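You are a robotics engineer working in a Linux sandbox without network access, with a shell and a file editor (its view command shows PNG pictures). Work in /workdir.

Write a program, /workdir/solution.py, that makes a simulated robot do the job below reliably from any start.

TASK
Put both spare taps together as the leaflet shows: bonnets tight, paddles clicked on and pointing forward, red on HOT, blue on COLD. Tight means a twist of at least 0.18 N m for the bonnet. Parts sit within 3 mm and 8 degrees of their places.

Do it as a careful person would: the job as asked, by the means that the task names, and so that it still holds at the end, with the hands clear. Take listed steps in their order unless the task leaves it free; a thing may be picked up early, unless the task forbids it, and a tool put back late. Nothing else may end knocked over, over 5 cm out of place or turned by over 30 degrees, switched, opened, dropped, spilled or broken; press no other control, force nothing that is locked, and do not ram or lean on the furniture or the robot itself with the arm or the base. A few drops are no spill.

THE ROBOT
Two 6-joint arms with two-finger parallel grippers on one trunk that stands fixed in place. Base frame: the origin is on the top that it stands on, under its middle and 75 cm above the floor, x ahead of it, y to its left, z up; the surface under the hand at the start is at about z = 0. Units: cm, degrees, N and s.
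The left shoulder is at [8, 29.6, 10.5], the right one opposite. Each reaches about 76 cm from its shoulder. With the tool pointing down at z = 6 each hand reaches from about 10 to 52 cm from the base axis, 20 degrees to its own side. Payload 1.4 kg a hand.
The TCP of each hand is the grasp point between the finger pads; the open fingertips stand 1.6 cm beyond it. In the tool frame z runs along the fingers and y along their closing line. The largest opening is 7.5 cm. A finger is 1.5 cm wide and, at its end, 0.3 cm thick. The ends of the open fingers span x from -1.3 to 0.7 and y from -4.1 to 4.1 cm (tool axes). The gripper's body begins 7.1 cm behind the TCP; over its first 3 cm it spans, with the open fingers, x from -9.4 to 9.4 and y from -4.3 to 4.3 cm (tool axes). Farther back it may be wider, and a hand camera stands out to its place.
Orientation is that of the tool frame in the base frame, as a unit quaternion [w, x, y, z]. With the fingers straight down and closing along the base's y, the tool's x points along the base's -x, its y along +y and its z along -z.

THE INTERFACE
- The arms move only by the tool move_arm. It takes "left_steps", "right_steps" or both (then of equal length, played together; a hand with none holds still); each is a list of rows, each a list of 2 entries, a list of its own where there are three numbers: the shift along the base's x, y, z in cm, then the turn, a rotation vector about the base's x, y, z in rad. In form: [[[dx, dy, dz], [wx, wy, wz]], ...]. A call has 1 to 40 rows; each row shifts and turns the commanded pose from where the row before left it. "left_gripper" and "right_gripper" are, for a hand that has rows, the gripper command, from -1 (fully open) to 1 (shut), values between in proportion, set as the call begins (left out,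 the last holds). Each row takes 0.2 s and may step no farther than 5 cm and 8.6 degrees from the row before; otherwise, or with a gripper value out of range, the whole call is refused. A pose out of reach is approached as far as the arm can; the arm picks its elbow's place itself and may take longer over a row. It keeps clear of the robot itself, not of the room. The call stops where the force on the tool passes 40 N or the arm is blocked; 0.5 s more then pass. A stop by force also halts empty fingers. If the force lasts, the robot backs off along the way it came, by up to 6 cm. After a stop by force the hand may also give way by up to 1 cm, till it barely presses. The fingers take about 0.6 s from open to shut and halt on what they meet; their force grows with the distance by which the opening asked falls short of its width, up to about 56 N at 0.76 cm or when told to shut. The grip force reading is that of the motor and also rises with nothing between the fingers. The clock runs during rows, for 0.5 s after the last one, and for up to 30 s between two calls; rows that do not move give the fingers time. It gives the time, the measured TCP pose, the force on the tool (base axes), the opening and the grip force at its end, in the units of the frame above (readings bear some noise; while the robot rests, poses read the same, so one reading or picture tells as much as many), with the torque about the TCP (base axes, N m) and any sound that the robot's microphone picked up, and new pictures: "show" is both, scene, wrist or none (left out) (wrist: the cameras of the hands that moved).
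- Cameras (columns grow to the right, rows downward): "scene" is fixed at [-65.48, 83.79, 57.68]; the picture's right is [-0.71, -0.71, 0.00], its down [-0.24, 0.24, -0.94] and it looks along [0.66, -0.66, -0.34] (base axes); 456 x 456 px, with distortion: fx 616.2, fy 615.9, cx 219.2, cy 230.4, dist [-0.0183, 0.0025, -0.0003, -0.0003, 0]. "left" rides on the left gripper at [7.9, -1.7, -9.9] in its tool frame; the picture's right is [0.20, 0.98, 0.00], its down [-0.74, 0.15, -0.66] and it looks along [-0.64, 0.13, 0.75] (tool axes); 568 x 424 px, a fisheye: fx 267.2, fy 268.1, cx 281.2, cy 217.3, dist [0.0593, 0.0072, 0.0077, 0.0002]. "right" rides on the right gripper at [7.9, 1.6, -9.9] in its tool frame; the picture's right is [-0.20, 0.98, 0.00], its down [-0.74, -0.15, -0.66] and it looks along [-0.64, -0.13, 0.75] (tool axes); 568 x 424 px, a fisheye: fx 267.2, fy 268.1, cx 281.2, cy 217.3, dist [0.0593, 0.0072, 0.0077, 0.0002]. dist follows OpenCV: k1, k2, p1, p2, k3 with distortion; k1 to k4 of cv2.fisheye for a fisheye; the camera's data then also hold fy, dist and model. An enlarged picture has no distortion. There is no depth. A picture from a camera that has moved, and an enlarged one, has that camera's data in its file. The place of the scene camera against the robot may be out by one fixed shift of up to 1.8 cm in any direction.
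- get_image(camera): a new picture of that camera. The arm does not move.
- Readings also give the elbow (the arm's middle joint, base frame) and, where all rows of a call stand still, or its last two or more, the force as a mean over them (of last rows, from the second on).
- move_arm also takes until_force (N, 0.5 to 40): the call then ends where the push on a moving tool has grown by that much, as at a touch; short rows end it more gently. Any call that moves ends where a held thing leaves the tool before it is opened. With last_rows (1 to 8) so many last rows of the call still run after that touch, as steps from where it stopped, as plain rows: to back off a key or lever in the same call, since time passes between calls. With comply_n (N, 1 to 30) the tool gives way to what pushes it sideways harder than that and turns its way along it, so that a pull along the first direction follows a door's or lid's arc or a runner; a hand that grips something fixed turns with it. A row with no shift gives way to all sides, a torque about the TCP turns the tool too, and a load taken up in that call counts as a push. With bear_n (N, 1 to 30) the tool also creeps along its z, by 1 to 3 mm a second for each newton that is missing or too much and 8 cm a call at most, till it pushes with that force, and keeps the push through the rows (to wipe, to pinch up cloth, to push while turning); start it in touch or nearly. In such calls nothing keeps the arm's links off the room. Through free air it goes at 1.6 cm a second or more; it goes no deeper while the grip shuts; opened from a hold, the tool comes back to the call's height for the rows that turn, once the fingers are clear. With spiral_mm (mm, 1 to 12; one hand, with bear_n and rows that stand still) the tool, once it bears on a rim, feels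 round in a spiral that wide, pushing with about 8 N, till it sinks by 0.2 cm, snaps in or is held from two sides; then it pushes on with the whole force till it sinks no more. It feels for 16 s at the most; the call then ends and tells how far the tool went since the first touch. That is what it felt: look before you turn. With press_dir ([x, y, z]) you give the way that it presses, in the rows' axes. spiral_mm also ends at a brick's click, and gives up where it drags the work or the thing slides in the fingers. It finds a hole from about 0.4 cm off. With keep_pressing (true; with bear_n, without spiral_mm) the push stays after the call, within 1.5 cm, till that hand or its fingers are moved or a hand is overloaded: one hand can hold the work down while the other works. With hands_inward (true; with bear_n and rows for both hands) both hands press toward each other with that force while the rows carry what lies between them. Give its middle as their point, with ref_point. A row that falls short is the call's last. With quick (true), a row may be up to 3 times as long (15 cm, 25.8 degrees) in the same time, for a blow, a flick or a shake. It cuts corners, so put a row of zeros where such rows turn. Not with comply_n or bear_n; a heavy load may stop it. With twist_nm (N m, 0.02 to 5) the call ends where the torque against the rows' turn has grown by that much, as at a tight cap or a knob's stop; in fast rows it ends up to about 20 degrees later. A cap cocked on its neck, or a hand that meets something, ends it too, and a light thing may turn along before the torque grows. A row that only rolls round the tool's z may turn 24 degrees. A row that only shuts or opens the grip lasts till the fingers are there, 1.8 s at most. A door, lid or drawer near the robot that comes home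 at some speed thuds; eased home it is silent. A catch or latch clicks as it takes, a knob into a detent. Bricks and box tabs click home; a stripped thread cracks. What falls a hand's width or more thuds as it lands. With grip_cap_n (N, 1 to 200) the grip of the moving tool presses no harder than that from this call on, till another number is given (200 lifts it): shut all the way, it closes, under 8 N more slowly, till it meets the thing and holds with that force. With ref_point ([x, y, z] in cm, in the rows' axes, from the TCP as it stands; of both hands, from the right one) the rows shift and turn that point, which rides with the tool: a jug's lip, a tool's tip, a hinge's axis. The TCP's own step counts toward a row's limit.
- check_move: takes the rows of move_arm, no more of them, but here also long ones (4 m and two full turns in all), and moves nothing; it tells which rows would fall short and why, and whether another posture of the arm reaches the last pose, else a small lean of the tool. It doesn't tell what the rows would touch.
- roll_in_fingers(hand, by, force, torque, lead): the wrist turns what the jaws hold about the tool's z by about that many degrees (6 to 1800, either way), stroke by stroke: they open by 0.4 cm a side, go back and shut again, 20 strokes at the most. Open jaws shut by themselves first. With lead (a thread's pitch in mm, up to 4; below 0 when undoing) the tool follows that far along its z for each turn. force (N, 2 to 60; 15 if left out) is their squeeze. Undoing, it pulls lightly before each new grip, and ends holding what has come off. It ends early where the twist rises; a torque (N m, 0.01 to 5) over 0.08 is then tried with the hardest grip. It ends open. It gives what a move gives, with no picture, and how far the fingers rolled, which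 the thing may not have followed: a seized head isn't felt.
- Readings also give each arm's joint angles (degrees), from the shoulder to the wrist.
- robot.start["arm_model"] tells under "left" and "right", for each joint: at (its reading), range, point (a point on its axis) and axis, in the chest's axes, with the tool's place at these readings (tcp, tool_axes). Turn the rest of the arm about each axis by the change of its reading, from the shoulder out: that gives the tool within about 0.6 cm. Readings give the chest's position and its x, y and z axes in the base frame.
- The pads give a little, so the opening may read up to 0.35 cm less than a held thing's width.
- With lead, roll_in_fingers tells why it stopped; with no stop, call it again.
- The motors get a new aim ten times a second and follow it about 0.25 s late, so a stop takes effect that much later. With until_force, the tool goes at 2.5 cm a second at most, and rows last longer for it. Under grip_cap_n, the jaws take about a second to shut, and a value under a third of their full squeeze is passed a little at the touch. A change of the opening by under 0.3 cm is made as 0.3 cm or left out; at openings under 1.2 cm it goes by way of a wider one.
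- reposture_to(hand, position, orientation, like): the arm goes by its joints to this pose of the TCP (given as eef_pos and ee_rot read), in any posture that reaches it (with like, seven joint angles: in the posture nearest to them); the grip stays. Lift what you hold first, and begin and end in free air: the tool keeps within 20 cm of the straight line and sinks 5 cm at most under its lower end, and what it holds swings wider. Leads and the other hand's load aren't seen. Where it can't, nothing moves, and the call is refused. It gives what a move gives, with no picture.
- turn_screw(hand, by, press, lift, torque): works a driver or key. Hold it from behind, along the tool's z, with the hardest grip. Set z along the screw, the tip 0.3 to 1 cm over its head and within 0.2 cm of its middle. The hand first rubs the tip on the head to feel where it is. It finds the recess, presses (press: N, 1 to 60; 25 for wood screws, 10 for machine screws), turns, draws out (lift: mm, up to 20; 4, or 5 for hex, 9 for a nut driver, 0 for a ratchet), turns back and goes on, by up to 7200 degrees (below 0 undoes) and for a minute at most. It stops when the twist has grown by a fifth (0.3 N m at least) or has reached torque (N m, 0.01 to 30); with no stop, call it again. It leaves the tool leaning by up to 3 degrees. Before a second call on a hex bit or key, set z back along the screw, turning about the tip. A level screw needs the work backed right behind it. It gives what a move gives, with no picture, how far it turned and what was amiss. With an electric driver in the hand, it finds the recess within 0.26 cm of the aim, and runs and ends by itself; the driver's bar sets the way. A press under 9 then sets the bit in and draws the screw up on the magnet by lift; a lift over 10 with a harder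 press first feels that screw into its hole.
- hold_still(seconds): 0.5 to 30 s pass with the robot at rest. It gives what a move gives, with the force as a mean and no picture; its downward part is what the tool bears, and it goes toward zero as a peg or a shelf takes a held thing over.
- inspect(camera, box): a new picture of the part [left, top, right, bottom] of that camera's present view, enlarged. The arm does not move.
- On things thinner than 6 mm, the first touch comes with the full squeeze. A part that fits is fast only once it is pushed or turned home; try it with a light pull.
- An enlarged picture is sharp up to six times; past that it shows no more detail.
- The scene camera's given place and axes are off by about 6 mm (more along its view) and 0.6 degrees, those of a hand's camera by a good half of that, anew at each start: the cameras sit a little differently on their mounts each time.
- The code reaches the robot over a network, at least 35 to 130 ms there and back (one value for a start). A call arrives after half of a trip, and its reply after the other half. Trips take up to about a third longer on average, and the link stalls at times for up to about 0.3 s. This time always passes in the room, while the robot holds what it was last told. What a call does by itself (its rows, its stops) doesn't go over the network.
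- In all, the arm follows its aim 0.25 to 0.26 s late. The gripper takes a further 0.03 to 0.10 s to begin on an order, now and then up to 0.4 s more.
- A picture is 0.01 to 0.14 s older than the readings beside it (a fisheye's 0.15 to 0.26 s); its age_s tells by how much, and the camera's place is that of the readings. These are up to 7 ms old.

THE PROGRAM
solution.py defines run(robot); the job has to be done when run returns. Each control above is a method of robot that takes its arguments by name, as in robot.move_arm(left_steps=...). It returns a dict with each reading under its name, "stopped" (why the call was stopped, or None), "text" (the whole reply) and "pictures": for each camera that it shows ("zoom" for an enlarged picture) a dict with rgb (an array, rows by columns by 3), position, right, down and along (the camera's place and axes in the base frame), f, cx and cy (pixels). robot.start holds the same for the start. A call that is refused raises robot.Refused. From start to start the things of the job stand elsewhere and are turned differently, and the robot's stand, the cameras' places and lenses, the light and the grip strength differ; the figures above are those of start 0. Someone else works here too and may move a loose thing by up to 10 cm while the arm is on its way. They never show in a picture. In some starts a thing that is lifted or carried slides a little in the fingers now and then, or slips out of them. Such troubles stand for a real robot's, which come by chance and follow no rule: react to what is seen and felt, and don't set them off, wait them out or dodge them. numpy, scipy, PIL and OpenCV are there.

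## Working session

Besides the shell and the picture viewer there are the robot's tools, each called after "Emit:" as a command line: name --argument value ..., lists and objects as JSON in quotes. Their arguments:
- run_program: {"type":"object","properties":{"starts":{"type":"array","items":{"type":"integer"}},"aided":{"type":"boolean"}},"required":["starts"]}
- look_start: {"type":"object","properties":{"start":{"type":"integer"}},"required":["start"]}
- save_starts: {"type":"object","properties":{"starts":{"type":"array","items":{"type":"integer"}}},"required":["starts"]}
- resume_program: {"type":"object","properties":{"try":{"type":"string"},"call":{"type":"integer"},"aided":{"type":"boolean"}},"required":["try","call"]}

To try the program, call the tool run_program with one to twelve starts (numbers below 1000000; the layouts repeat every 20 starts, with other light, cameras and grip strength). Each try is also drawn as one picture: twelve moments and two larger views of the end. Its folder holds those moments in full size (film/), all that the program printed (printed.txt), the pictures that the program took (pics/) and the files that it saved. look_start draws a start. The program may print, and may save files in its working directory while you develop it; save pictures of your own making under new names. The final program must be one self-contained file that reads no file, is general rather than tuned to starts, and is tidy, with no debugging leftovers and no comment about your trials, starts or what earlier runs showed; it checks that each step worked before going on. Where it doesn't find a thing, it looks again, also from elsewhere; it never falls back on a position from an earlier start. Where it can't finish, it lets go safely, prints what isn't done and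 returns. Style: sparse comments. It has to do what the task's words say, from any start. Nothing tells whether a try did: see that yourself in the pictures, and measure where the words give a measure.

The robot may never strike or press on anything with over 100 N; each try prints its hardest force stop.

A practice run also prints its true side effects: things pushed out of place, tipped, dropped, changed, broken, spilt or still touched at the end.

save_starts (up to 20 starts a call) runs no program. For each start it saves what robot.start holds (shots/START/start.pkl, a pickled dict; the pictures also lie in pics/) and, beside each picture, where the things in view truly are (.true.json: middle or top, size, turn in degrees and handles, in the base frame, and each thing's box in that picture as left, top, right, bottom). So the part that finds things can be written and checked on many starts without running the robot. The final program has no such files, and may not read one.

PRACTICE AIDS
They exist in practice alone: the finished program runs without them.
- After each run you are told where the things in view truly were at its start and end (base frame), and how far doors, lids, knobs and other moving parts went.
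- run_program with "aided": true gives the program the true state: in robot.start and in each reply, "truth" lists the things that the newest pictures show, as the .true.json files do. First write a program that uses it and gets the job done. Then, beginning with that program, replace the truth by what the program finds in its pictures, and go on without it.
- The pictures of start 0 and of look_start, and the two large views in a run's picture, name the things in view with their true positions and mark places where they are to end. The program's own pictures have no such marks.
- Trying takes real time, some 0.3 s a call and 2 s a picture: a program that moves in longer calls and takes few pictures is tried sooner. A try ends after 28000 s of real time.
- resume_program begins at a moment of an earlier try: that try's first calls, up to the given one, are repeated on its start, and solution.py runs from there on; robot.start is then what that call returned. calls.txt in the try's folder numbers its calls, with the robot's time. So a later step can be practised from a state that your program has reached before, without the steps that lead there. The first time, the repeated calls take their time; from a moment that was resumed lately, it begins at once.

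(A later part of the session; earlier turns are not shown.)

```bash
cd /workdir; ls; wc -l src/*; cat src/a_geom.py src/b_shapes.py
```

```text
base0.py
cam.py
fing.py
fing2.py
geo1.py
geo2.pkl
geo2.py
kc1.py
kc2.py
kin.py
lib.py
mont.py
mt.py
pics
runs
shots
solution.py
src
start0
survey.py
t1.py
t2.py
t3.py
tools.py
v
  118 src/a_geom.py
   99 src/b_shapes.py
  188 src/c_vision.py
  273 src/d_arm.py
  678 total
"""Puts the two spare taps together: cups, stems, springs, bonnets, paddles. Units: cm, N, rad."""
import itertools

import cv2
import numpy as np
from scipy.spatial import ConvexHull
from scipy.spatial.transform import Rotation

DEG = np.pi / 180
UP = np.array([0.0, 0.0, 1.0])
DOWN = np.diag([-1.0, 1.0, -1.0])
SIDE = {"left": 1, "right": -1}


class Trouble(Exception):
    """A step did not work; it may be tried again."""


# ---------------------------------------------------------------- geometry

def norm(v):
    return np.linalg.norm(v, axis=-1)


def unit(v):
    v = np.asarray(v, float)
    return v / np.maximum(norm(v), 1e-12)[..., None]


def wrap(a):
    return (a + np.pi) % (2 * np.pi) - np.pi


def turn(w):
    return cv2.Rodrigues(np.array(w, float))[0]


def rotvec(R):
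    return Rotation.from_matrix(R).as_rotvec()


def pose(R=None, p=(0, 0, 0)):
    T = np.eye(4)
    if R is not None:
        T[:3, :3] = R
    T[:3, 3] = p
    return T


def inv(T):
    return pose(T[:3, :3].T, -T[:3, :3].T @ T[:3, 3])


def apply(T, P):
    return np.asarray(P, float) @ T[:3, :3].T + T[:3, 3]


def shifted(T, d):
    return pose(T[:3, :3], T[:3, 3] + d)


def nudged(T, x):
    return T @ pose(turn(x[3:]), x[:3])


def gap(A, B):
    """The x for which nudged(A, x) is B."""
    D = inv(A) @ B
    return np.r_[D[:3, 3], rotvec(D[:3, :3])]


def heading(v):
    return np.arctan2(v[1], v[0])


def angle(a, b):
    return np.arccos(np.clip(unit(a) @ unit(b), -1, 1))


def align(a, b):
    """The smallest rotation that takes direction a to b."""
    return turn(unit(np.cross(a, b)) * angle(a, b))


def hull(points):
    """A convex solid as rows of face planes."""
    return np.unique(np.round(ConvexHull(points).equations, 6), axis=0)


def box(x0, x1, y0, y1, z0, z1):
    return hull(list(itertools.product((x0, x1), (y0, y1), (z0, z1))))


def cylinder(r, z0, z1, x=0.0, y=0.0):
    a = np.arange(20) * np.pi / 10
    wall = np.c_[np.cos(a), np.sin(a), 0 * a, -r * 0.99 - x * np.cos(a) - y * np.sin(a)]
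    return np.vstack([wall, [0, 0, 1, -z1], [0, 0, -1, z0]])


def placed(T, solids):
    back = inv(T)
    return [s @ back for s in solids]


def clearance(points, solids):
    return min(((points @ s[:, :3].T + s[:, 3]).max(1).min() for s in solids), default=99.0)


def hidden(points, eye, solids, grow):
    """Which points have a solid, grown by a margin, between them and the eye."""
    out = np.zeros(len(points), bool)
    for s in solids:
        a = points @ s[:, :3].T + s[:, 3] - grow
        b = s[:, :3] @ eye + s[:, 3] - grow
        t = a / np.where(np.abs(a - b) < 1e-9, 1e-9, a - b)
        out |= np.where(b <= a, t, 0).max(1).clip(0) < np.where(b > a, t, 1).min(1).clip(None, 1)
    return out


# ---------------------------------------------------------------- shapes
# An edge sample is a row of point, tangent and kind. Except for ANY, the side
# that is brighter, redder or bluer lies to the left of the tangent.

LIGHT, RED, BLUE, ANY = range(4)


def line(a, b, n, kind=ANY):
    a, b = np.array(a, float), np.array(b, float)
    t = 0.04 + 0.92 * (np.arange(n) + 0.5) / n
    return np.c_[a + t[:, None] * (b - a), np.tile(unit(b - a), (n, 1)), np.full(n, kind)]


def chain(corners, step, kind=ANY):
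    corners = np.array(corners, float)
    return np.vstack([line(a, b, int(norm(b - a) / step) + 1, kind) for a, b in zip(corners, corners[1:])])


def rectangle(x0, x1, y0, y1, z, step, kind):
    return chain([(x0, y0, z), (x1, y0, z), (x1, y1, z), (x0, y1, z), (x0, y0, z)], step, kind)


def ring(r, z, step=0.12, kind=ANY, way=1):
    n = int(2 * np.pi * r / step)
    a = np.arange(n) * 2 * np.pi / n
    c, s = np.cos(a), np.sin(a)
    return np.c_[r * c, r * s, z + 0 * a, -way * s, way * c, 0 * a, np.full(n, kind)]


def moved(T, edges):
    return np.c_[apply(T, edges[:, :3]), edges[:, 3:6] @ T[:3, :3].T, edges[:, 6]]


class Shape:
    """Fixed edges, round walls (radius, foot, top) about z, and further solids."""

    def __init__(self, edges, walls=(), solids=()):
        self.fixed = np.vstack(edges)
        self.walls = walls
        self.solids = [cylinder(*w) for w in walls] + list(solids)

    def edges(self, eye):
        found = [self.fixed]
        far = np.hypot(eye[0], eye[1])
        for r, z0, z1 in self.walls:
            if far > 1.5 * r:
                for a in heading(eye) + np.array([1, -1]) * np.arccos(r / far):
                    x, y = r * np.cos(a), r * np.sin(a)
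                    found.append(chain([(x, y, z0), (x, y, z1)], 0.12))
        found = np.vstack(found)
        return found[~hidden(found[:, :3], eye, self.solids, -0.025)]


def round_shape(rings, walls):
    return Shape([ring(*r) for r in rings], walls)


BOARD_TOP = 0.5
RIM = 7.12
TAPS = {"HOT": np.array([-0.215, 5.0, 0]), "COLD": np.array([-0.215, -5.0, 0])}
HOLDER_SOLIDS = [box(-5, 5, -10, 10, 0, 1.7), box(2.9, 3.8, -8.5, 8.5, 0, 5.85)] + [
    solid for x, y, _ in TAPS.values()
    for solid in (cylinder(1.35, 4.2, RIM, x, y), cylinder(1.65, 5.75, 6.05, x, y),
                  cylinder(0.55, 2.6, 4.2, x, y), box(x, 3, y - 0.7, y + 0.7, 4.2, 5.6))]
LABELS = np.vstack([rectangle(-4.586, -2.757, 2.188, 7.802, 1.66, 0.35, RED),
                    rectangle(-4.586, -2.757, -7.802, -2.188, 1.66, 0.35, BLUE),
                    line((3.737, -8, 5.8), (3.737, 8, 5.8), 30, LIGHT)])
BOARD = np.vstack([rectangle(-12.45, 12.45, 28.885, -28.885, BOARD_TOP, 0.9, LIGHT),
                   rectangle(-12.067, -10.844, -6.023, 6.023, BOARD_TOP, 0.6, LIGHT)])
BORE = ring(0.992, 7.046, 0.2, LIGHT, -1)

FINGER = np.array([(0.70, 0.30, 1.35), (0.74, 0.757, -1.31), (0.78, 2.22, -4.85),
                   (0.65, 0.0, 1.45), (-0.58, -0.035, 1.26), (-4.31, 0.15, -3.06)])
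FINGER_PARTS = [
    [(0.66, 0, 1.55), (0.68, 0.28, 1.55), (-0.56, 0, 1.55), (-0.56, 0.28, 1.55),
     (0.74, 0.03, -1.3), (0.74, 0.76, -1.3), (-2.85, 0.08, -1.3), (-2.85, 0.6, -1.3)],
    [(0.74, 0.03, -1.3), (0.74, 0.76, -1.3), (-2.85, 0.08, -1.3), (-2.85, 0.6, -1.3),
     (0.78, 0.2, -4.85), (0.78, 2.22, -4.85), (-6.2, 0.2, -4.85), (-6.2, 1.2, -4.85)],
    [(0.8, 0.2, -4.85), (0.8, 2.3, -4.85), (-6.2, 0.2, -4.0), (-9.4, 0.2, -4.85), (-9.4, 0.8, -4.85),
     (0.8, 0.2, -7.1), (0.8, 2.3, -7.1), (-9.4, 0.2, -6), (-9.4, 0.8, -6)]]
FINGER_SOLIDS = {s: [hull(np.array(p) * [1, s, 1]) for p in FINGER_PARTS] for s in (1, -1)}
PALM = box(-9.4, 1.1, -4.5, 4.5, -10, -5.8)


def hand_solids(opening):
    return [PALM] + [solid for s in (1, -1) for solid in placed(pose(p=(0, s * opening / 2, 0)), FINGER_SOLIDS[s])]


def finger_outline(opening):
    """The outline of the open fingers as the hand's own camera sees it."""
    found = []
    for s in (1, -1):
        tip, kink, root, pad, heel, back = (FINGER + [0, opening / 2, 0]) * [1, s, 1]
        for corners in ((tip, kink, root), (back, heel, pad)):
            found.append(chain(corners[::s], 0.12, LIGHT))
        found.append(line(*[pad + [0, s * 0.02, 0], pad + [0, s * 0.08, 0]][::s], 4, LIGHT))
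    return Shape(found)
```

```bash
cd /workdir; cat src/c_vision.py src/d_arm.py; cat lib.py tools.py mt.py
```

```text
# ---------------------------------------------------------------- vision

class View:
    """A picture, its lens, the camera's pose T, and the solids that block its sight."""

    def __init__(self, picture, T, blocks=()):
        self.rgb = np.ascontiguousarray(picture["rgb"])
        self.size = np.array(self.rgb.shape[1::-1])
        self.f = np.array([picture["f"], picture.get("fy", picture["f"])])
        self.c = np.array([picture["cx"], picture["cy"]])
        self.fisheye = picture.get("model") == "fisheye"
        self.k = np.array(picture.get("dist", np.zeros(4)), float)
        self.T = T
        self.blocks = list(blocks)
        self.cache = {}

    @property
    def eye(self):
        return self.T[:3, 3]

    def bend(self, t):
        k, s = self.k, t * t
        if self.fisheye:
            return 1 + s * (k[0] + s * (k[1] + s * (k[2] + s * k[3])))
        return 1 + s * (k[0] + s * k[1])

    def project(self, P):
        V = (np.asarray(P, float) - self.eye) @ self.T[:3, :3]
        r = np.hypot(V[..., 0], V[..., 1]) + 1e-9
        t = np.arctan2(r, V[..., 2]).clip(0, 1.5)
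        if not self.fisheye:
            t = np.tan(t)
        return V[..., :2] * (t * self.bend(t) / r)[..., None] * self.f + self.c

    def ray(self, uv):
        m = (np.asarray(uv, float) - self.c) / self.f
        t = r = norm(m) + 1e-9
        for _ in range(10):
            t = r / self.bend(t)
        if not self.fisheye:
            t = np.arctan(t)
        return np.concatenate([m * (np.sin(t) / r)[..., None], np.cos(t)[..., None]], -1) @ self.T[:3, :3].T

    def on_plane(self, uv, z):
        d = self.ray(uv)
        return self.eye + d * ((z - self.eye[2]) / np.minimum(d[..., 2], -1e-3))[..., None]

    def inside(self, uv, margin=4):
        ok = np.all((uv > margin) & (uv < self.size - 1 - margin), -1)
        return ok & (norm(uv - self.c) < 1.13 * self.f[0] - margin) if self.fisheye else ok

    def scale(self, P):
        """Pixels per cm at a point."""
        side = unit(np.cross(P - self.eye, self.T[:3, 1])) * 0.1
        return 10 * norm(self.project(P + side) - self.project(P))

    def smooth(self, sigma):
        if sigma not in self.cache:
            self.cache[sigma] = cv2.GaussianBlur(self.rgb.astype(np.float32), (0, 0), sigma)
        return self.cache[sigma]

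    def sample(self, uv, sigma, image=None):
        uv = np.asarray(uv, np.float32)
        flat = uv.reshape(-1, uv.shape[-2], 2)
        image = self.smooth(sigma) if image is None else image
        got = cv2.remap(image, flat, None, cv2.INTER_LINEAR, borderMode=cv2.BORDER_REPLICATE)
        return got.reshape(uv.shape[:-1] + (-1,))

    def grain(self, sigma):
        """Edge direction as a double angle, of length near 1 on an edge and near 0 elsewhere."""
        if ("grain", sigma) not in self.cache:
            gx, gy = (cv2.Sobel(self.smooth(sigma), -1, i, 1 - i, scale=0.125) for i in (1, 0))
            xx, yy, xy = (gx * gx).mean(2), (gy * gy).mean(2), (gx * gy).mean(2)
            floor = 6 * np.median(xx + yy) + (0.7 / sigma) ** 2
            self.cache["grain", sigma] = np.dstack([xx - yy, 2 * xy]) / (xx + yy + floor)[..., None]
        return self.cache["grain", sigma]

    def outline(self, shape, T, blocks=()):
        """The edge samples of a shape at pose T that this picture shows, with pixels and normals."""
        edges = shape.edges(apply(inv(T), self.eye))
        world = moved(T, edges)
        uv = self.project(world[:, :3])
        t = unit(self.project(world[:, :3] + 0.01 * world[:, 3:6]) - uv)
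        ok = self.inside(uv)
        ok[ok] = ~hidden(world[ok, :3], self.eye, self.blocks + list(blocks), 0.06)
        return edges[ok], uv[ok], np.c_[t[ok, 1], -t[ok, 0]]

    def snap(self, kinds, uv, n, reach):
        """Offsets along the normals to the nearest good edges, and where there is one."""
        s = np.arange(-reach - 1.5, reach + 1.51, 0.5)
        along = uv[:, None] + s[:, None] * n[:, None]
        t = (n[:, ::-1] * [1, -1])[:, None] * (1 if self.fisheye else 2)
        rgb = sum(self.sample(along + k * t, 0.7 if self.fisheye else 0.9) for k in (-1, 0, 1)) / 3
        d = (rgb[:, 3:] - rgb[:, :-3]) / 1.5
        mixes = np.array([[1 / 3, 1 / 3, 1 / 3], [1, -0.5, -0.5], [-0.5, -0.5, 1], [0, 0, 0]])
        g = np.where((kinds == ANY)[:, None], norm(d) / 3 ** 0.5, np.einsum("isc,ic->is", d, mixes[kinds.astype(int)]))
        s = s[1:-2] + 0.25
        peak = (g[:, 1:-1] >= g[:, 2:]) & (g[:, 1:-1] > g[:, :-2]) & (g[:, 1:-1] > 1.3)
        merit = peak * np.sqrt(g[:, 1:-1].clip(0)) * np.exp(-0.5 * (s[1:-1] / (0.6 * reach)) ** 2)
        i, rows = merit.argmax(1) + 1, np.arange(len(uv))
        a, b, c = g[rows, i - 1], g[rows, i], g[rows, i + 1]
        return s[i] + 0.25 * (a - c) / np.minimum(a - 2 * b + c, -1e-6), peak.any(1)

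    def support(self, shape, T, blocks=(), sigma=1.0):
        """How well the picture's edges follow the shape's: up to 1."""
        _, uv, n = self.outline(shape, T, blocks)
        if len(uv) < 12:
            return 0.0
        grain = self.sample(uv, sigma, self.grain(sigma))
        return float(np.mean(grain[:, 0] * (n[:, 0] ** 2 - n[:, 1] ** 2) + grain[:, 1] * 2 * n[:, 0] * n[:, 1]))

    def slide(self, shape, T, reach, blocks=(), sigma=1.5):
        """The best shift in the picture, up to reach pixels, of a shape's outline, and its support."""
        _, uv, n = self.outline(shape, T, blocks)
        if len(uv) < 12:
            return np.zeros(2), 0.0
        reach, step = int(reach), max(1, int(sigma))
        key = ("padded", sigma, reach)
        if key not in self.cache:
            self.cache[key] = [np.pad(c, reach) for c in cv2.split(self.grain(sigma))]
        cos, sin = self.cache[key]
        skip = len(uv) // 160 + 1
        total = 0
        for (u, v), (a, b) in zip(np.round(uv[::skip]).astype(int), n[::skip].astype(np.float32)):
            cut = np.s_[v:v + 2 * reach + 1:step, u:u + 2 * reach + 1:step]
            total = total + cos[cut] * (a * a - b * b) + sin[cut] * (2 * a * b)
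        v, u = np.unravel_index(total.argmax(), total.shape)
        return np.array([u, v]) * step - reach, float(total.max() / len(uv[::skip]))


def fit(views, shape, T, spread, reaches, blocks=(), prior=None):
    """Draws a shape onto the edges in the views. spread is the doubt in the prior pose, in the shape's axes.

    Gives the pose and the information matrix of the edges.
    """
    prior = T if prior is None else prior
    weight = np.diag(1 / np.square(spread)) if np.ndim(spread) == 1 else np.linalg.inv(spread)
    info = np.zeros((6, 6))
    for reach in reaches:
        pairs = []
        for view in views:
            edges, uv, n = view.outline(shape, T, blocks)
            if len(uv) > 5:
                d, ok = view.snap(edges[:, 6], uv, n, reach)
                pairs.append((view, edges[ok, :3], (uv + d[:, None] * n)[ok], n[ok]))
        if not pairs:
            break

        def misses(at):
            return np.concatenate([((v.project(apply(at, P)) - uv) * n).sum(1) for v, P, uv, n in pairs])

        base = misses(T)
        J = np.array([misses(nudged(T, d * 1e-4)) - base for d in np.eye(6)]).T / 1e-4
        x, off = np.zeros(6), gap(prior, T)
        noise = 0.8 if views[0].fisheye else 2.0
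        for _ in range(6):
            w = 1 / (1 + ((base + J @ x) / max(noise / 2.5, reach / 4)) ** 2) / noise ** 2
            info = J.T @ (w[:, None] * J)
            x = -np.linalg.solve(info + weight, J.T @ (w * base) + weight @ off)
        T = nudged(T, x)
    return T, info


def find_labels(view, centre, span):
    """Looks for the HOT and COLD labels round a place. Gives their match (up to 1) and the holder's pose."""
    step = 0.25
    xs, ys = (np.arange(c - s, c + s, step) for c, s in zip(centre, np.add(span, 11)))
    points = np.dstack([*np.meshgrid(xs, ys, indexing="ij"), np.full((len(xs), len(ys)), 1.66)])
    uv = view.project(points)
    rgb = view.sample(uv, 0.7) * view.inside(uv)[..., None]
    tint = (rgb - rgb.mean(2, keepdims=True)) / (rgb.mean(2, keepdims=True) + 15)
    red, blue = (np.clip((c - 0.05) / 0.25, 0, 1).astype(np.float32) for c in (tint[..., 0], tint[..., 2] - 0.12))
    a, b = np.meshgrid(*[np.arange(-11, 11, step)] * 2, indexing="ij")
    best = (0.0, None)
    for yaw in np.arange(-30, 31, 3) * DEG:
        x, y = np.cos(yaw) * a + np.sin(yaw) * b, np.cos(yaw) * b - np.sin(yaw) * a
        matches = []
        for image, s in ((red, 1), (blue, -1)):
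            out = np.maximum(np.abs(x + 3.67) - 0.92, np.abs(y - 5 * s) - 2.8)
            core, rim = out < 0, (out > 0.3) & (out < 1.2)
            matches.append(cv2.matchTemplate(image, (core / core.sum() - rim / rim.sum()).astype(np.float32), cv2.TM_CCORR))
        match = np.sqrt(matches[0].clip(0) * matches[1].clip(0))
        if match.max() > best[0]:
            i, j = np.unravel_index(match.argmax(), match.shape)
            best = (float(match.max()), pose(turn(yaw * UP), (xs[i] + 11, ys[j] + 11, 0)))
    return best


# ---------------------------------------------------------------- arms

JOINTS = [0, 1, 3, 4, 5, 6]
# An arm's unknowns: joint offsets, their slopes, sag at shoulder and elbow, and the camera's mount.
ARM_DOUBT = np.r_[np.full(6, 2.0 * DEG), np.full(6, 0.007), 0.1 * DEG, 0.35 * DEG, np.full(3, 0.4), np.full(3, 0.4 * DEG)]
PLAY = np.r_[np.full(3, 0.06), np.full(3, 0.15 * DEG)]


def tool_turn(yaw, pitch=0.0):
    """Fingers down, their backs toward yaw; a positive pitch lowers the camera's side."""
    return turn(yaw * UP) @ turn([0, -pitch, 0]) @ DOWN


def yaw_of(T):
    return wrap(heading(T[:3, 1]) - np.pi / 2)


class Arm:
    """One arm: its joint model, corrected by the unknowns x, and its moves in true coordinates."""

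    def __init__(self, link, name):
        self.link, self.name, self.side = link, name, SIDE[name]
        model, chest = link.last["arm_model"][name], np.array(link.last["chest position"])
        self.at = np.array(model["at"])[JOINTS] * DEG
        self.range = np.array(model["range"])[JOINTS] * DEG
        self.points = np.array(model["point"])[JOINTS] + chest
        self.axes = unit(np.array(model["axis"])[JOINTS])
        self.tool = pose(turn(rotvec(np.array(model["tool_axes"]).T)), model["tcp"] + chest)
        self.base = self.points[0] * [1, 1, 0]
        along = unit([-0.6435, 0.1315 * self.side, 0.754])
        down = unit(np.cross(along, [0.2003 * self.side, 0.9797, 0]))
        self.drawn_mount = pose(np.array([np.cross(down, along), down, along]).T, (7.9, -1.645 * self.side, -9.95))
        self.lens = link.last["pictures"][name]
        self.x = np.zeros(len(ARM_DOUBT))
        self.x[13] = 0.5 * DEG
        self.held = None

    def chain(self, q):
        T, axes, points = np.eye(4), [], []
        for a, p, d in zip(self.axes, self.points, q - self.at):
            axes.append(T[:3, :3] @ a)
            points.append(T[:3, :3] @ p + T[:3, 3])
            R = turn(a * d)
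            T = T @ pose(R, p - R @ p)
        return T @ self.tool, np.array(axes), np.array(points)

    def true_joints(self, q, x):
        T, axes, points = self.chain(q)
        masses = np.array([1.2, 1.0, 0.5, 0.8])
        middles = np.array([points[1:3].mean(0), points[2:4].mean(0), points[4], apply(T, (0, 0, -10))])
        load = [masses[j - 1:] @ np.cross(middles[j - 1:] - points[j], -0.0981 * UP) @ axes[j] for j in (1, 2)]
        sag = np.r_[0, x[12] * (load[0] - 5), x[13] * (load[1] - 4.5), 0, 0, 0]
        return q + x[:6] + x[6:12] * (q - [0.5, 0.2, 1.6, 1.2, 1.57, 0.3]) + sag

    def true_pose(self, q, read, x=None):
        x = self.x if x is None else x
        return self.chain(self.true_joints(q, x))[0] @ inv(self.chain(q)[0]) @ read

    def mount(self, x=None):
        return nudged(self.drawn_mount, (self.x if x is None else x)[14:])

    def solve(self, T, margin=2 * DEG):
        """The joint readings at which the tool truly stands at T, or None."""
        wrist = apply(T, (-4.4, 0, -16.6)) - self.base
        if not 8 < np.hypot(*wrist[:2]) < 58:
            return None
        swing = heading(wrist)
        q = np.array([swing * self.axes[0, 2], 0.3, 1.5, 1.1, np.pi / 2, self.side * wrap(yaw_of(T) - swing)])
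        for _ in range(25):
            now, axes, points = self.chain(q)
            miss = np.r_[T[:3, 3] - now[:3, 3], 20 * cv2.Rodrigues(T[:3, :3] @ now[:3, :3].T)[0].ravel()]
            if np.abs(miss).max() < 0.002:
                read = q - (self.true_joints(q, self.x) - q)
                read -= self.true_joints(read, self.x) - q
                return read if np.all((read > self.range[:, 0] + margin) & (read < self.range[:, 1] - margin)) else None
            J = np.vstack([np.cross(axes, now[:3, 3] - points).T, 20 * axes.T])
            step = np.linalg.solve(J.T @ J + 0.05 * np.eye(6), J.T @ miss)
            q = q + step * min(1, 0.5 / np.abs(step).max())
        return None

    def reading(self, key):
        return self.link.last[f"{self.name}_{key}"]

    @property
    def joints(self):
        return np.array(self.reading("joint angles"))[JOINTS] * DEG

    @property
    def read_pose(self):
        return pose(Rotation.from_quat(np.roll(self.reading("ee_rot"), -1)).as_matrix(), self.reading("eef_pos"))

    @property
    def pose(self):
        return self.true_pose(self.joints, self.read_pose)

    @property
    def opening(self):
        return self.reading("opening")

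    def rows(self, path):
        rows, before = [], self.read_pose
        for T in path:
            q = self.solve(T, margin=0.0)
            if q is None:
                raise Trouble(f"the {self.name} arm cannot reach {np.round(T[:3, 3], 1)}")
            after = self.chain(q)[0]
            shift, spin = after[:3, 3] - before[:3, 3], rotvec(after[:3, :3] @ before[:3, :3].T)
            n = int(max(norm(shift) / 4.5, norm(spin) / (8.3 * DEG))) + 1
            rows += [[(shift / n).tolist(), (spin / n).tolist()]] * n
            before = after
        return rows

    def play(self, rows, opening=None, rest=0, **options):
        rows = rows + [[[0, 0, 0], [0, 0, 0]]] * rest
        if opening is not None:
            options[f"{self.name}_gripper"] = float(np.clip(1 - opening / 3.75, -1, 1))
        for i in range(0, len(rows), 40):
            reply = self.link.call("move_arm", **{f"{self.name}_steps": rows[i:i + 40]}, **options)
            if reply["stopped"]:
                break
        return reply

    def line(self, goal, step=1.5):
        start = self.pose
        d, w = goal[:3, 3] - start[:3, 3], rotvec(goal[:3, :3] @ start[:3, :3].T)
        n = int(max(norm(d) / step, norm(w) / (6 * DEG))) + 1
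        return [pose(turn(w * t) @ start[:3, :3], start[:3, 3] + d * t) for t in np.arange(1, n + 1) / n]

    def polar(self, T):
        """A pose as swing, radius and height about the arm's base, yaw against the swing, and lean."""
        p = T[:3, 3] - self.base
        lean = rotvec(T[:3, :3] @ tool_turn(yaw_of(T)).T) @ turn(yaw_of(T) * UP)
        return np.r_[heading(p), np.hypot(*p[:2]), p[2], wrap(yaw_of(T) - heading(p)), lean]

    def unpolar(self, c):
        R = turn((c[0] + c[3]) * UP) @ turn(c[4:]) @ DOWN
        return pose(R, self.base + [c[1] * np.cos(c[0]), c[1] * np.sin(c[0]), c[2]])

    def arc(self, start, goal):
        a, b = self.polar(start), self.polar(goal)
        d = b - a
        span = np.hypot(norm(d[1:3]), d[0] * max(a[1], b[1]))
        n = int(max(span / 2.2, (abs(d[0] + d[3]) + norm(d[4:])) / (5.2 * DEG))) + 1
        return [self.unpolar(a + d * t * t * (3 - 2 * t)) for t in np.arange(1, n + 1) / n]

    def move(self, path, **options):
        reply = self.play(self.rows(path), **options)
        if reply["stopped"] and not {"until_force", "twist_nm"} & set(options):
            raise Trouble(f"the {self.name} arm was stopped: {reply['stopped']}")
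        return reply

    def settle(self, goal, within=0.04, tries=4):
        """Steps toward a pose till the fingertips rest there."""
        for _ in range(tries):
            miss = gap(goal, self.pose)
            if norm(miss[:2]) < within and abs(miss[2]) < 2 * within and norm(miss[3:]) < 0.8 * DEG:
                break
            self.move(self.line(goal))

    def grip(self, opening, force=None):
        options = {} if force is None else {"grip_cap_n": force}
        return self.play([], opening=opening, rest=4 if force is None else 7, **options)

    def view(self, picture, T=None):
        T = self.pose if T is None else T
        return View(picture, T @ self.mount(), placed(T, hand_solids(self.opening)))

    def look(self):
        return self.view(self.link.call("get_image", camera=self.name)["pictures"][self.name])

    def zoom(self, point, radius):
        """An enlarged view of what lies within a radius of a point."""
        wide = self.view(self.lens)
        half = min(max(44.0, radius * wide.scale(point)), 200.0)
        u, v = np.clip(wide.project(point), half, wide.size - half)
        frame = [int(u - half), int(v - half), int(u + half), int(v + half)]
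        return self.view(self.link.call("inspect", camera=self.name, box=frame)["pictures"]["zoom"])


class Link:
    """The robot with its latest readings."""

    def __init__(self, robot):
        self.robot, self.last = robot, dict(robot.start)

    def call(self, name, **arguments):
        try:
            reply = getattr(self.robot, name)(**arguments)
        except self.robot.Refused as refusal:
            raise Trouble(f"{name} was refused: {refusal}") from None
        if name != "check_move":
            self.last.update(reply)
        return reply


class Calibration:
    """A Kalman filter over both arms' unknowns and the holder's place (x, y, yaw)."""

    def __init__(self, arms):
        self.arms = arms
        self.place = np.zeros(3)
        self.P = np.diag(np.r_[ARM_DOUBT, ARM_DOUBT, 3.0, 3.0, 0.2] ** 2)

    @property
    def holder(self):
        return pose(turn(self.place[2] * UP), (*self.place[:2], 0))

    def span(self, arm):
        n = len(ARM_DOUBT)
        return np.r_[np.arange(n) + n * self.arms.index(arm), np.arange(3) + 2 * n]

    def linearize(self, arm, model):
        x = np.r_[arm.x, self.place]
        T = model(x)
        H = np.zeros((6, len(self.P)))
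        H[:, self.span(arm)] = np.array([gap(T, model(x + d * 1e-5)) for d in np.eye(len(x))]).T / 1e-5
        return T, H

    def update(self, H, miss, info, slack):
        info = np.linalg.solve(np.eye(6) + info @ slack, info)
        gain = self.P @ H.T @ np.linalg.solve(np.eye(6) + info @ H @ self.P @ H.T, info)
        step = gain @ miss
        self.P = self.P - gain @ H @ self.P
        self.P = (self.P + self.P.T) / 2
        for arm in self.arms:
            arm.x = arm.x + step[self.span(arm)[:-3]]
        self.place = self.place + step[-3:]

    def see_fingers(self, arm, views):
        """Finds the camera's mount from the outline of the open fingers."""
        _, H = self.linearize(arm, lambda x: inv(arm.mount(x[:-3])))
        shape, T = finger_outline(arm.opening), np.eye(4)
        for view in views:
            view.T, view.blocks = arm.mount(), []
        wide, *close = views
        tries = [shifted(T, d * unit(-wide.eye)) for d in (-0.8, -0.4, 0, 0.4, 0.8)]
        (shift, _), T = max(((wide.slide(shape, t, 24), t) for t in tries), key=lambda pair: pair[0][1])
        aim = wide.ray(wide.project(T[:3, 3]) + shift)
        T = pose(p=wide.eye + aim * norm(T[:3, 3] - wide.eye))
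        spread = ARM_DOUBT[14:] * [2, 2, 2, 1, 1, 1]
        T, info = fit([wide], shape, T, spread, (8, 5, 3, 2), prior=np.eye(4))
        if close:
            T, info = fit(close, shape, T, spread, (12, 8, 5, 4), prior=np.eye(4))
        support = min(view.support(shape, T, sigma=1.5) for view in close or [wide])
        if support > 0.4:
            self.update(H, gap(np.eye(4), T), info, np.diag(np.r_[np.full(3, 0.01), np.full(3, 0.3 * DEG)] ** 2))
        return support

    def see_holder(self, arm, view, shape, blocks=(), guess=None):
        """Fits the holder in a wide view and learns from it. Gives its pose there, or None."""
        q, read = arm.joints, arm.read_pose

        def model(x):
            holder = pose(turn(x[-1] * UP), (x[-3], x[-2], 0))
            return inv(arm.true_pose(q, read, x[:-3]) @ arm.mount(x[:-3])) @ holder

        expected, H = self.linearize(arm, model)
        expected = view.T @ expected
        lever = inv(expected) @ arm.pose
        R, p = lever[:3, :3], lever[:3, 3]
        carry = np.block([[R, np.cross(p, R.T).T], [np.zeros((3, 3)), R]])
        slack = carry @ np.diag(PLAY ** 2) @ carry.T
        doubt = H @ self.P @ H.T + slack
        reaches = (5, 3, 2, 2) if guess is None else (12, 10, 8, 6, 4, 3, 2, 2)
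        T, info = fit([view], shape, expected if guess is None else guess, 4 * doubt, reaches, blocks, expected)
        if view.support(shape, T, blocks) < 0.55:
            return None
        seen = inv(view.T) @ T
        self.update(H, gap(expected, T), info, slack)
        view.T = arm.pose @ arm.mount()
        return view.T @ seen

from tools import *
import glob
for f in sorted(glob.glob('/workdir/src/[a-z]_*.py')): exec(compile(open(f).read(),f,'exec'))
from mt import mont
def overlay(v,items,k=1,gam=.7):
    im=(255*(v.rgb[...,::-1]/255.)**gam).astype(np.uint8)
    im=cv2.resize(im,None,fx=k,fy=k,interpolation=cv2.INTER_CUBIC) if k!=1 else im.copy()
    for it in items:
        shape,T=it[:2]; _,uv,n=v.outline(shape,T,*it[2:])
        for p in uv: cv2.circle(im,tuple(np.round(((p+.5)*k-.5)*16).astype(int)),12,(0,255,255),-1,cv2.LINE_AA,4)
    return im
class FakeRobot:
    def __init__(s,start): s.start=start
import numpy as np, cv2, pickle, json
from scipy.spatial.transform import Rotation as Rot
from scipy.optimize import least_squares
np.set_printoptions(precision=3,suppress=True,linewidth=200)
def load(run): return pickle.load(open(f'/workdir/runs/{run}/log.pkl','rb'))
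def jpic(path):
    p=json.load(open(path+'.json')); p['rgb']=cv2.imread(path+'.png')[...,::-1].copy(); return p
import cv2,glob,numpy as np,sys
def mont(fs,out,n=3,w=600,h=None):
    h=h or w
    ims=[]
    for x in fs:
        im=cv2.imread(x) if isinstance(x,str) else x
        s=min(w/im.shape[1],h/im.shape[0]); im=cv2.resize(im,None,fx=s,fy=s,interpolation=cv2.INTER_AREA if s<1 else cv2.INTER_CUBIC)[:h,:w]
        o=np.zeros((h,w,3),np.uint8); o[:im.shape[0],:im.shape[1]]=im
        if isinstance(x,str): cv2.putText(o,x.split('/')[-1][:-4],(3,14),0,0.5,(0,255,255),1)
        ims.append(o)
    while len(ims)%n: ims.append(ims[0]*0)
    cv2.imwrite(out,np.vstack([np.hstack(ims[i:i+n]) for i in range(0,len(ims),n)]))
if __name__=='__main__':
    mont(sys.argv[3:],'v/a.png',int(sys.argv[1]),int(sys.argv[2]))
```

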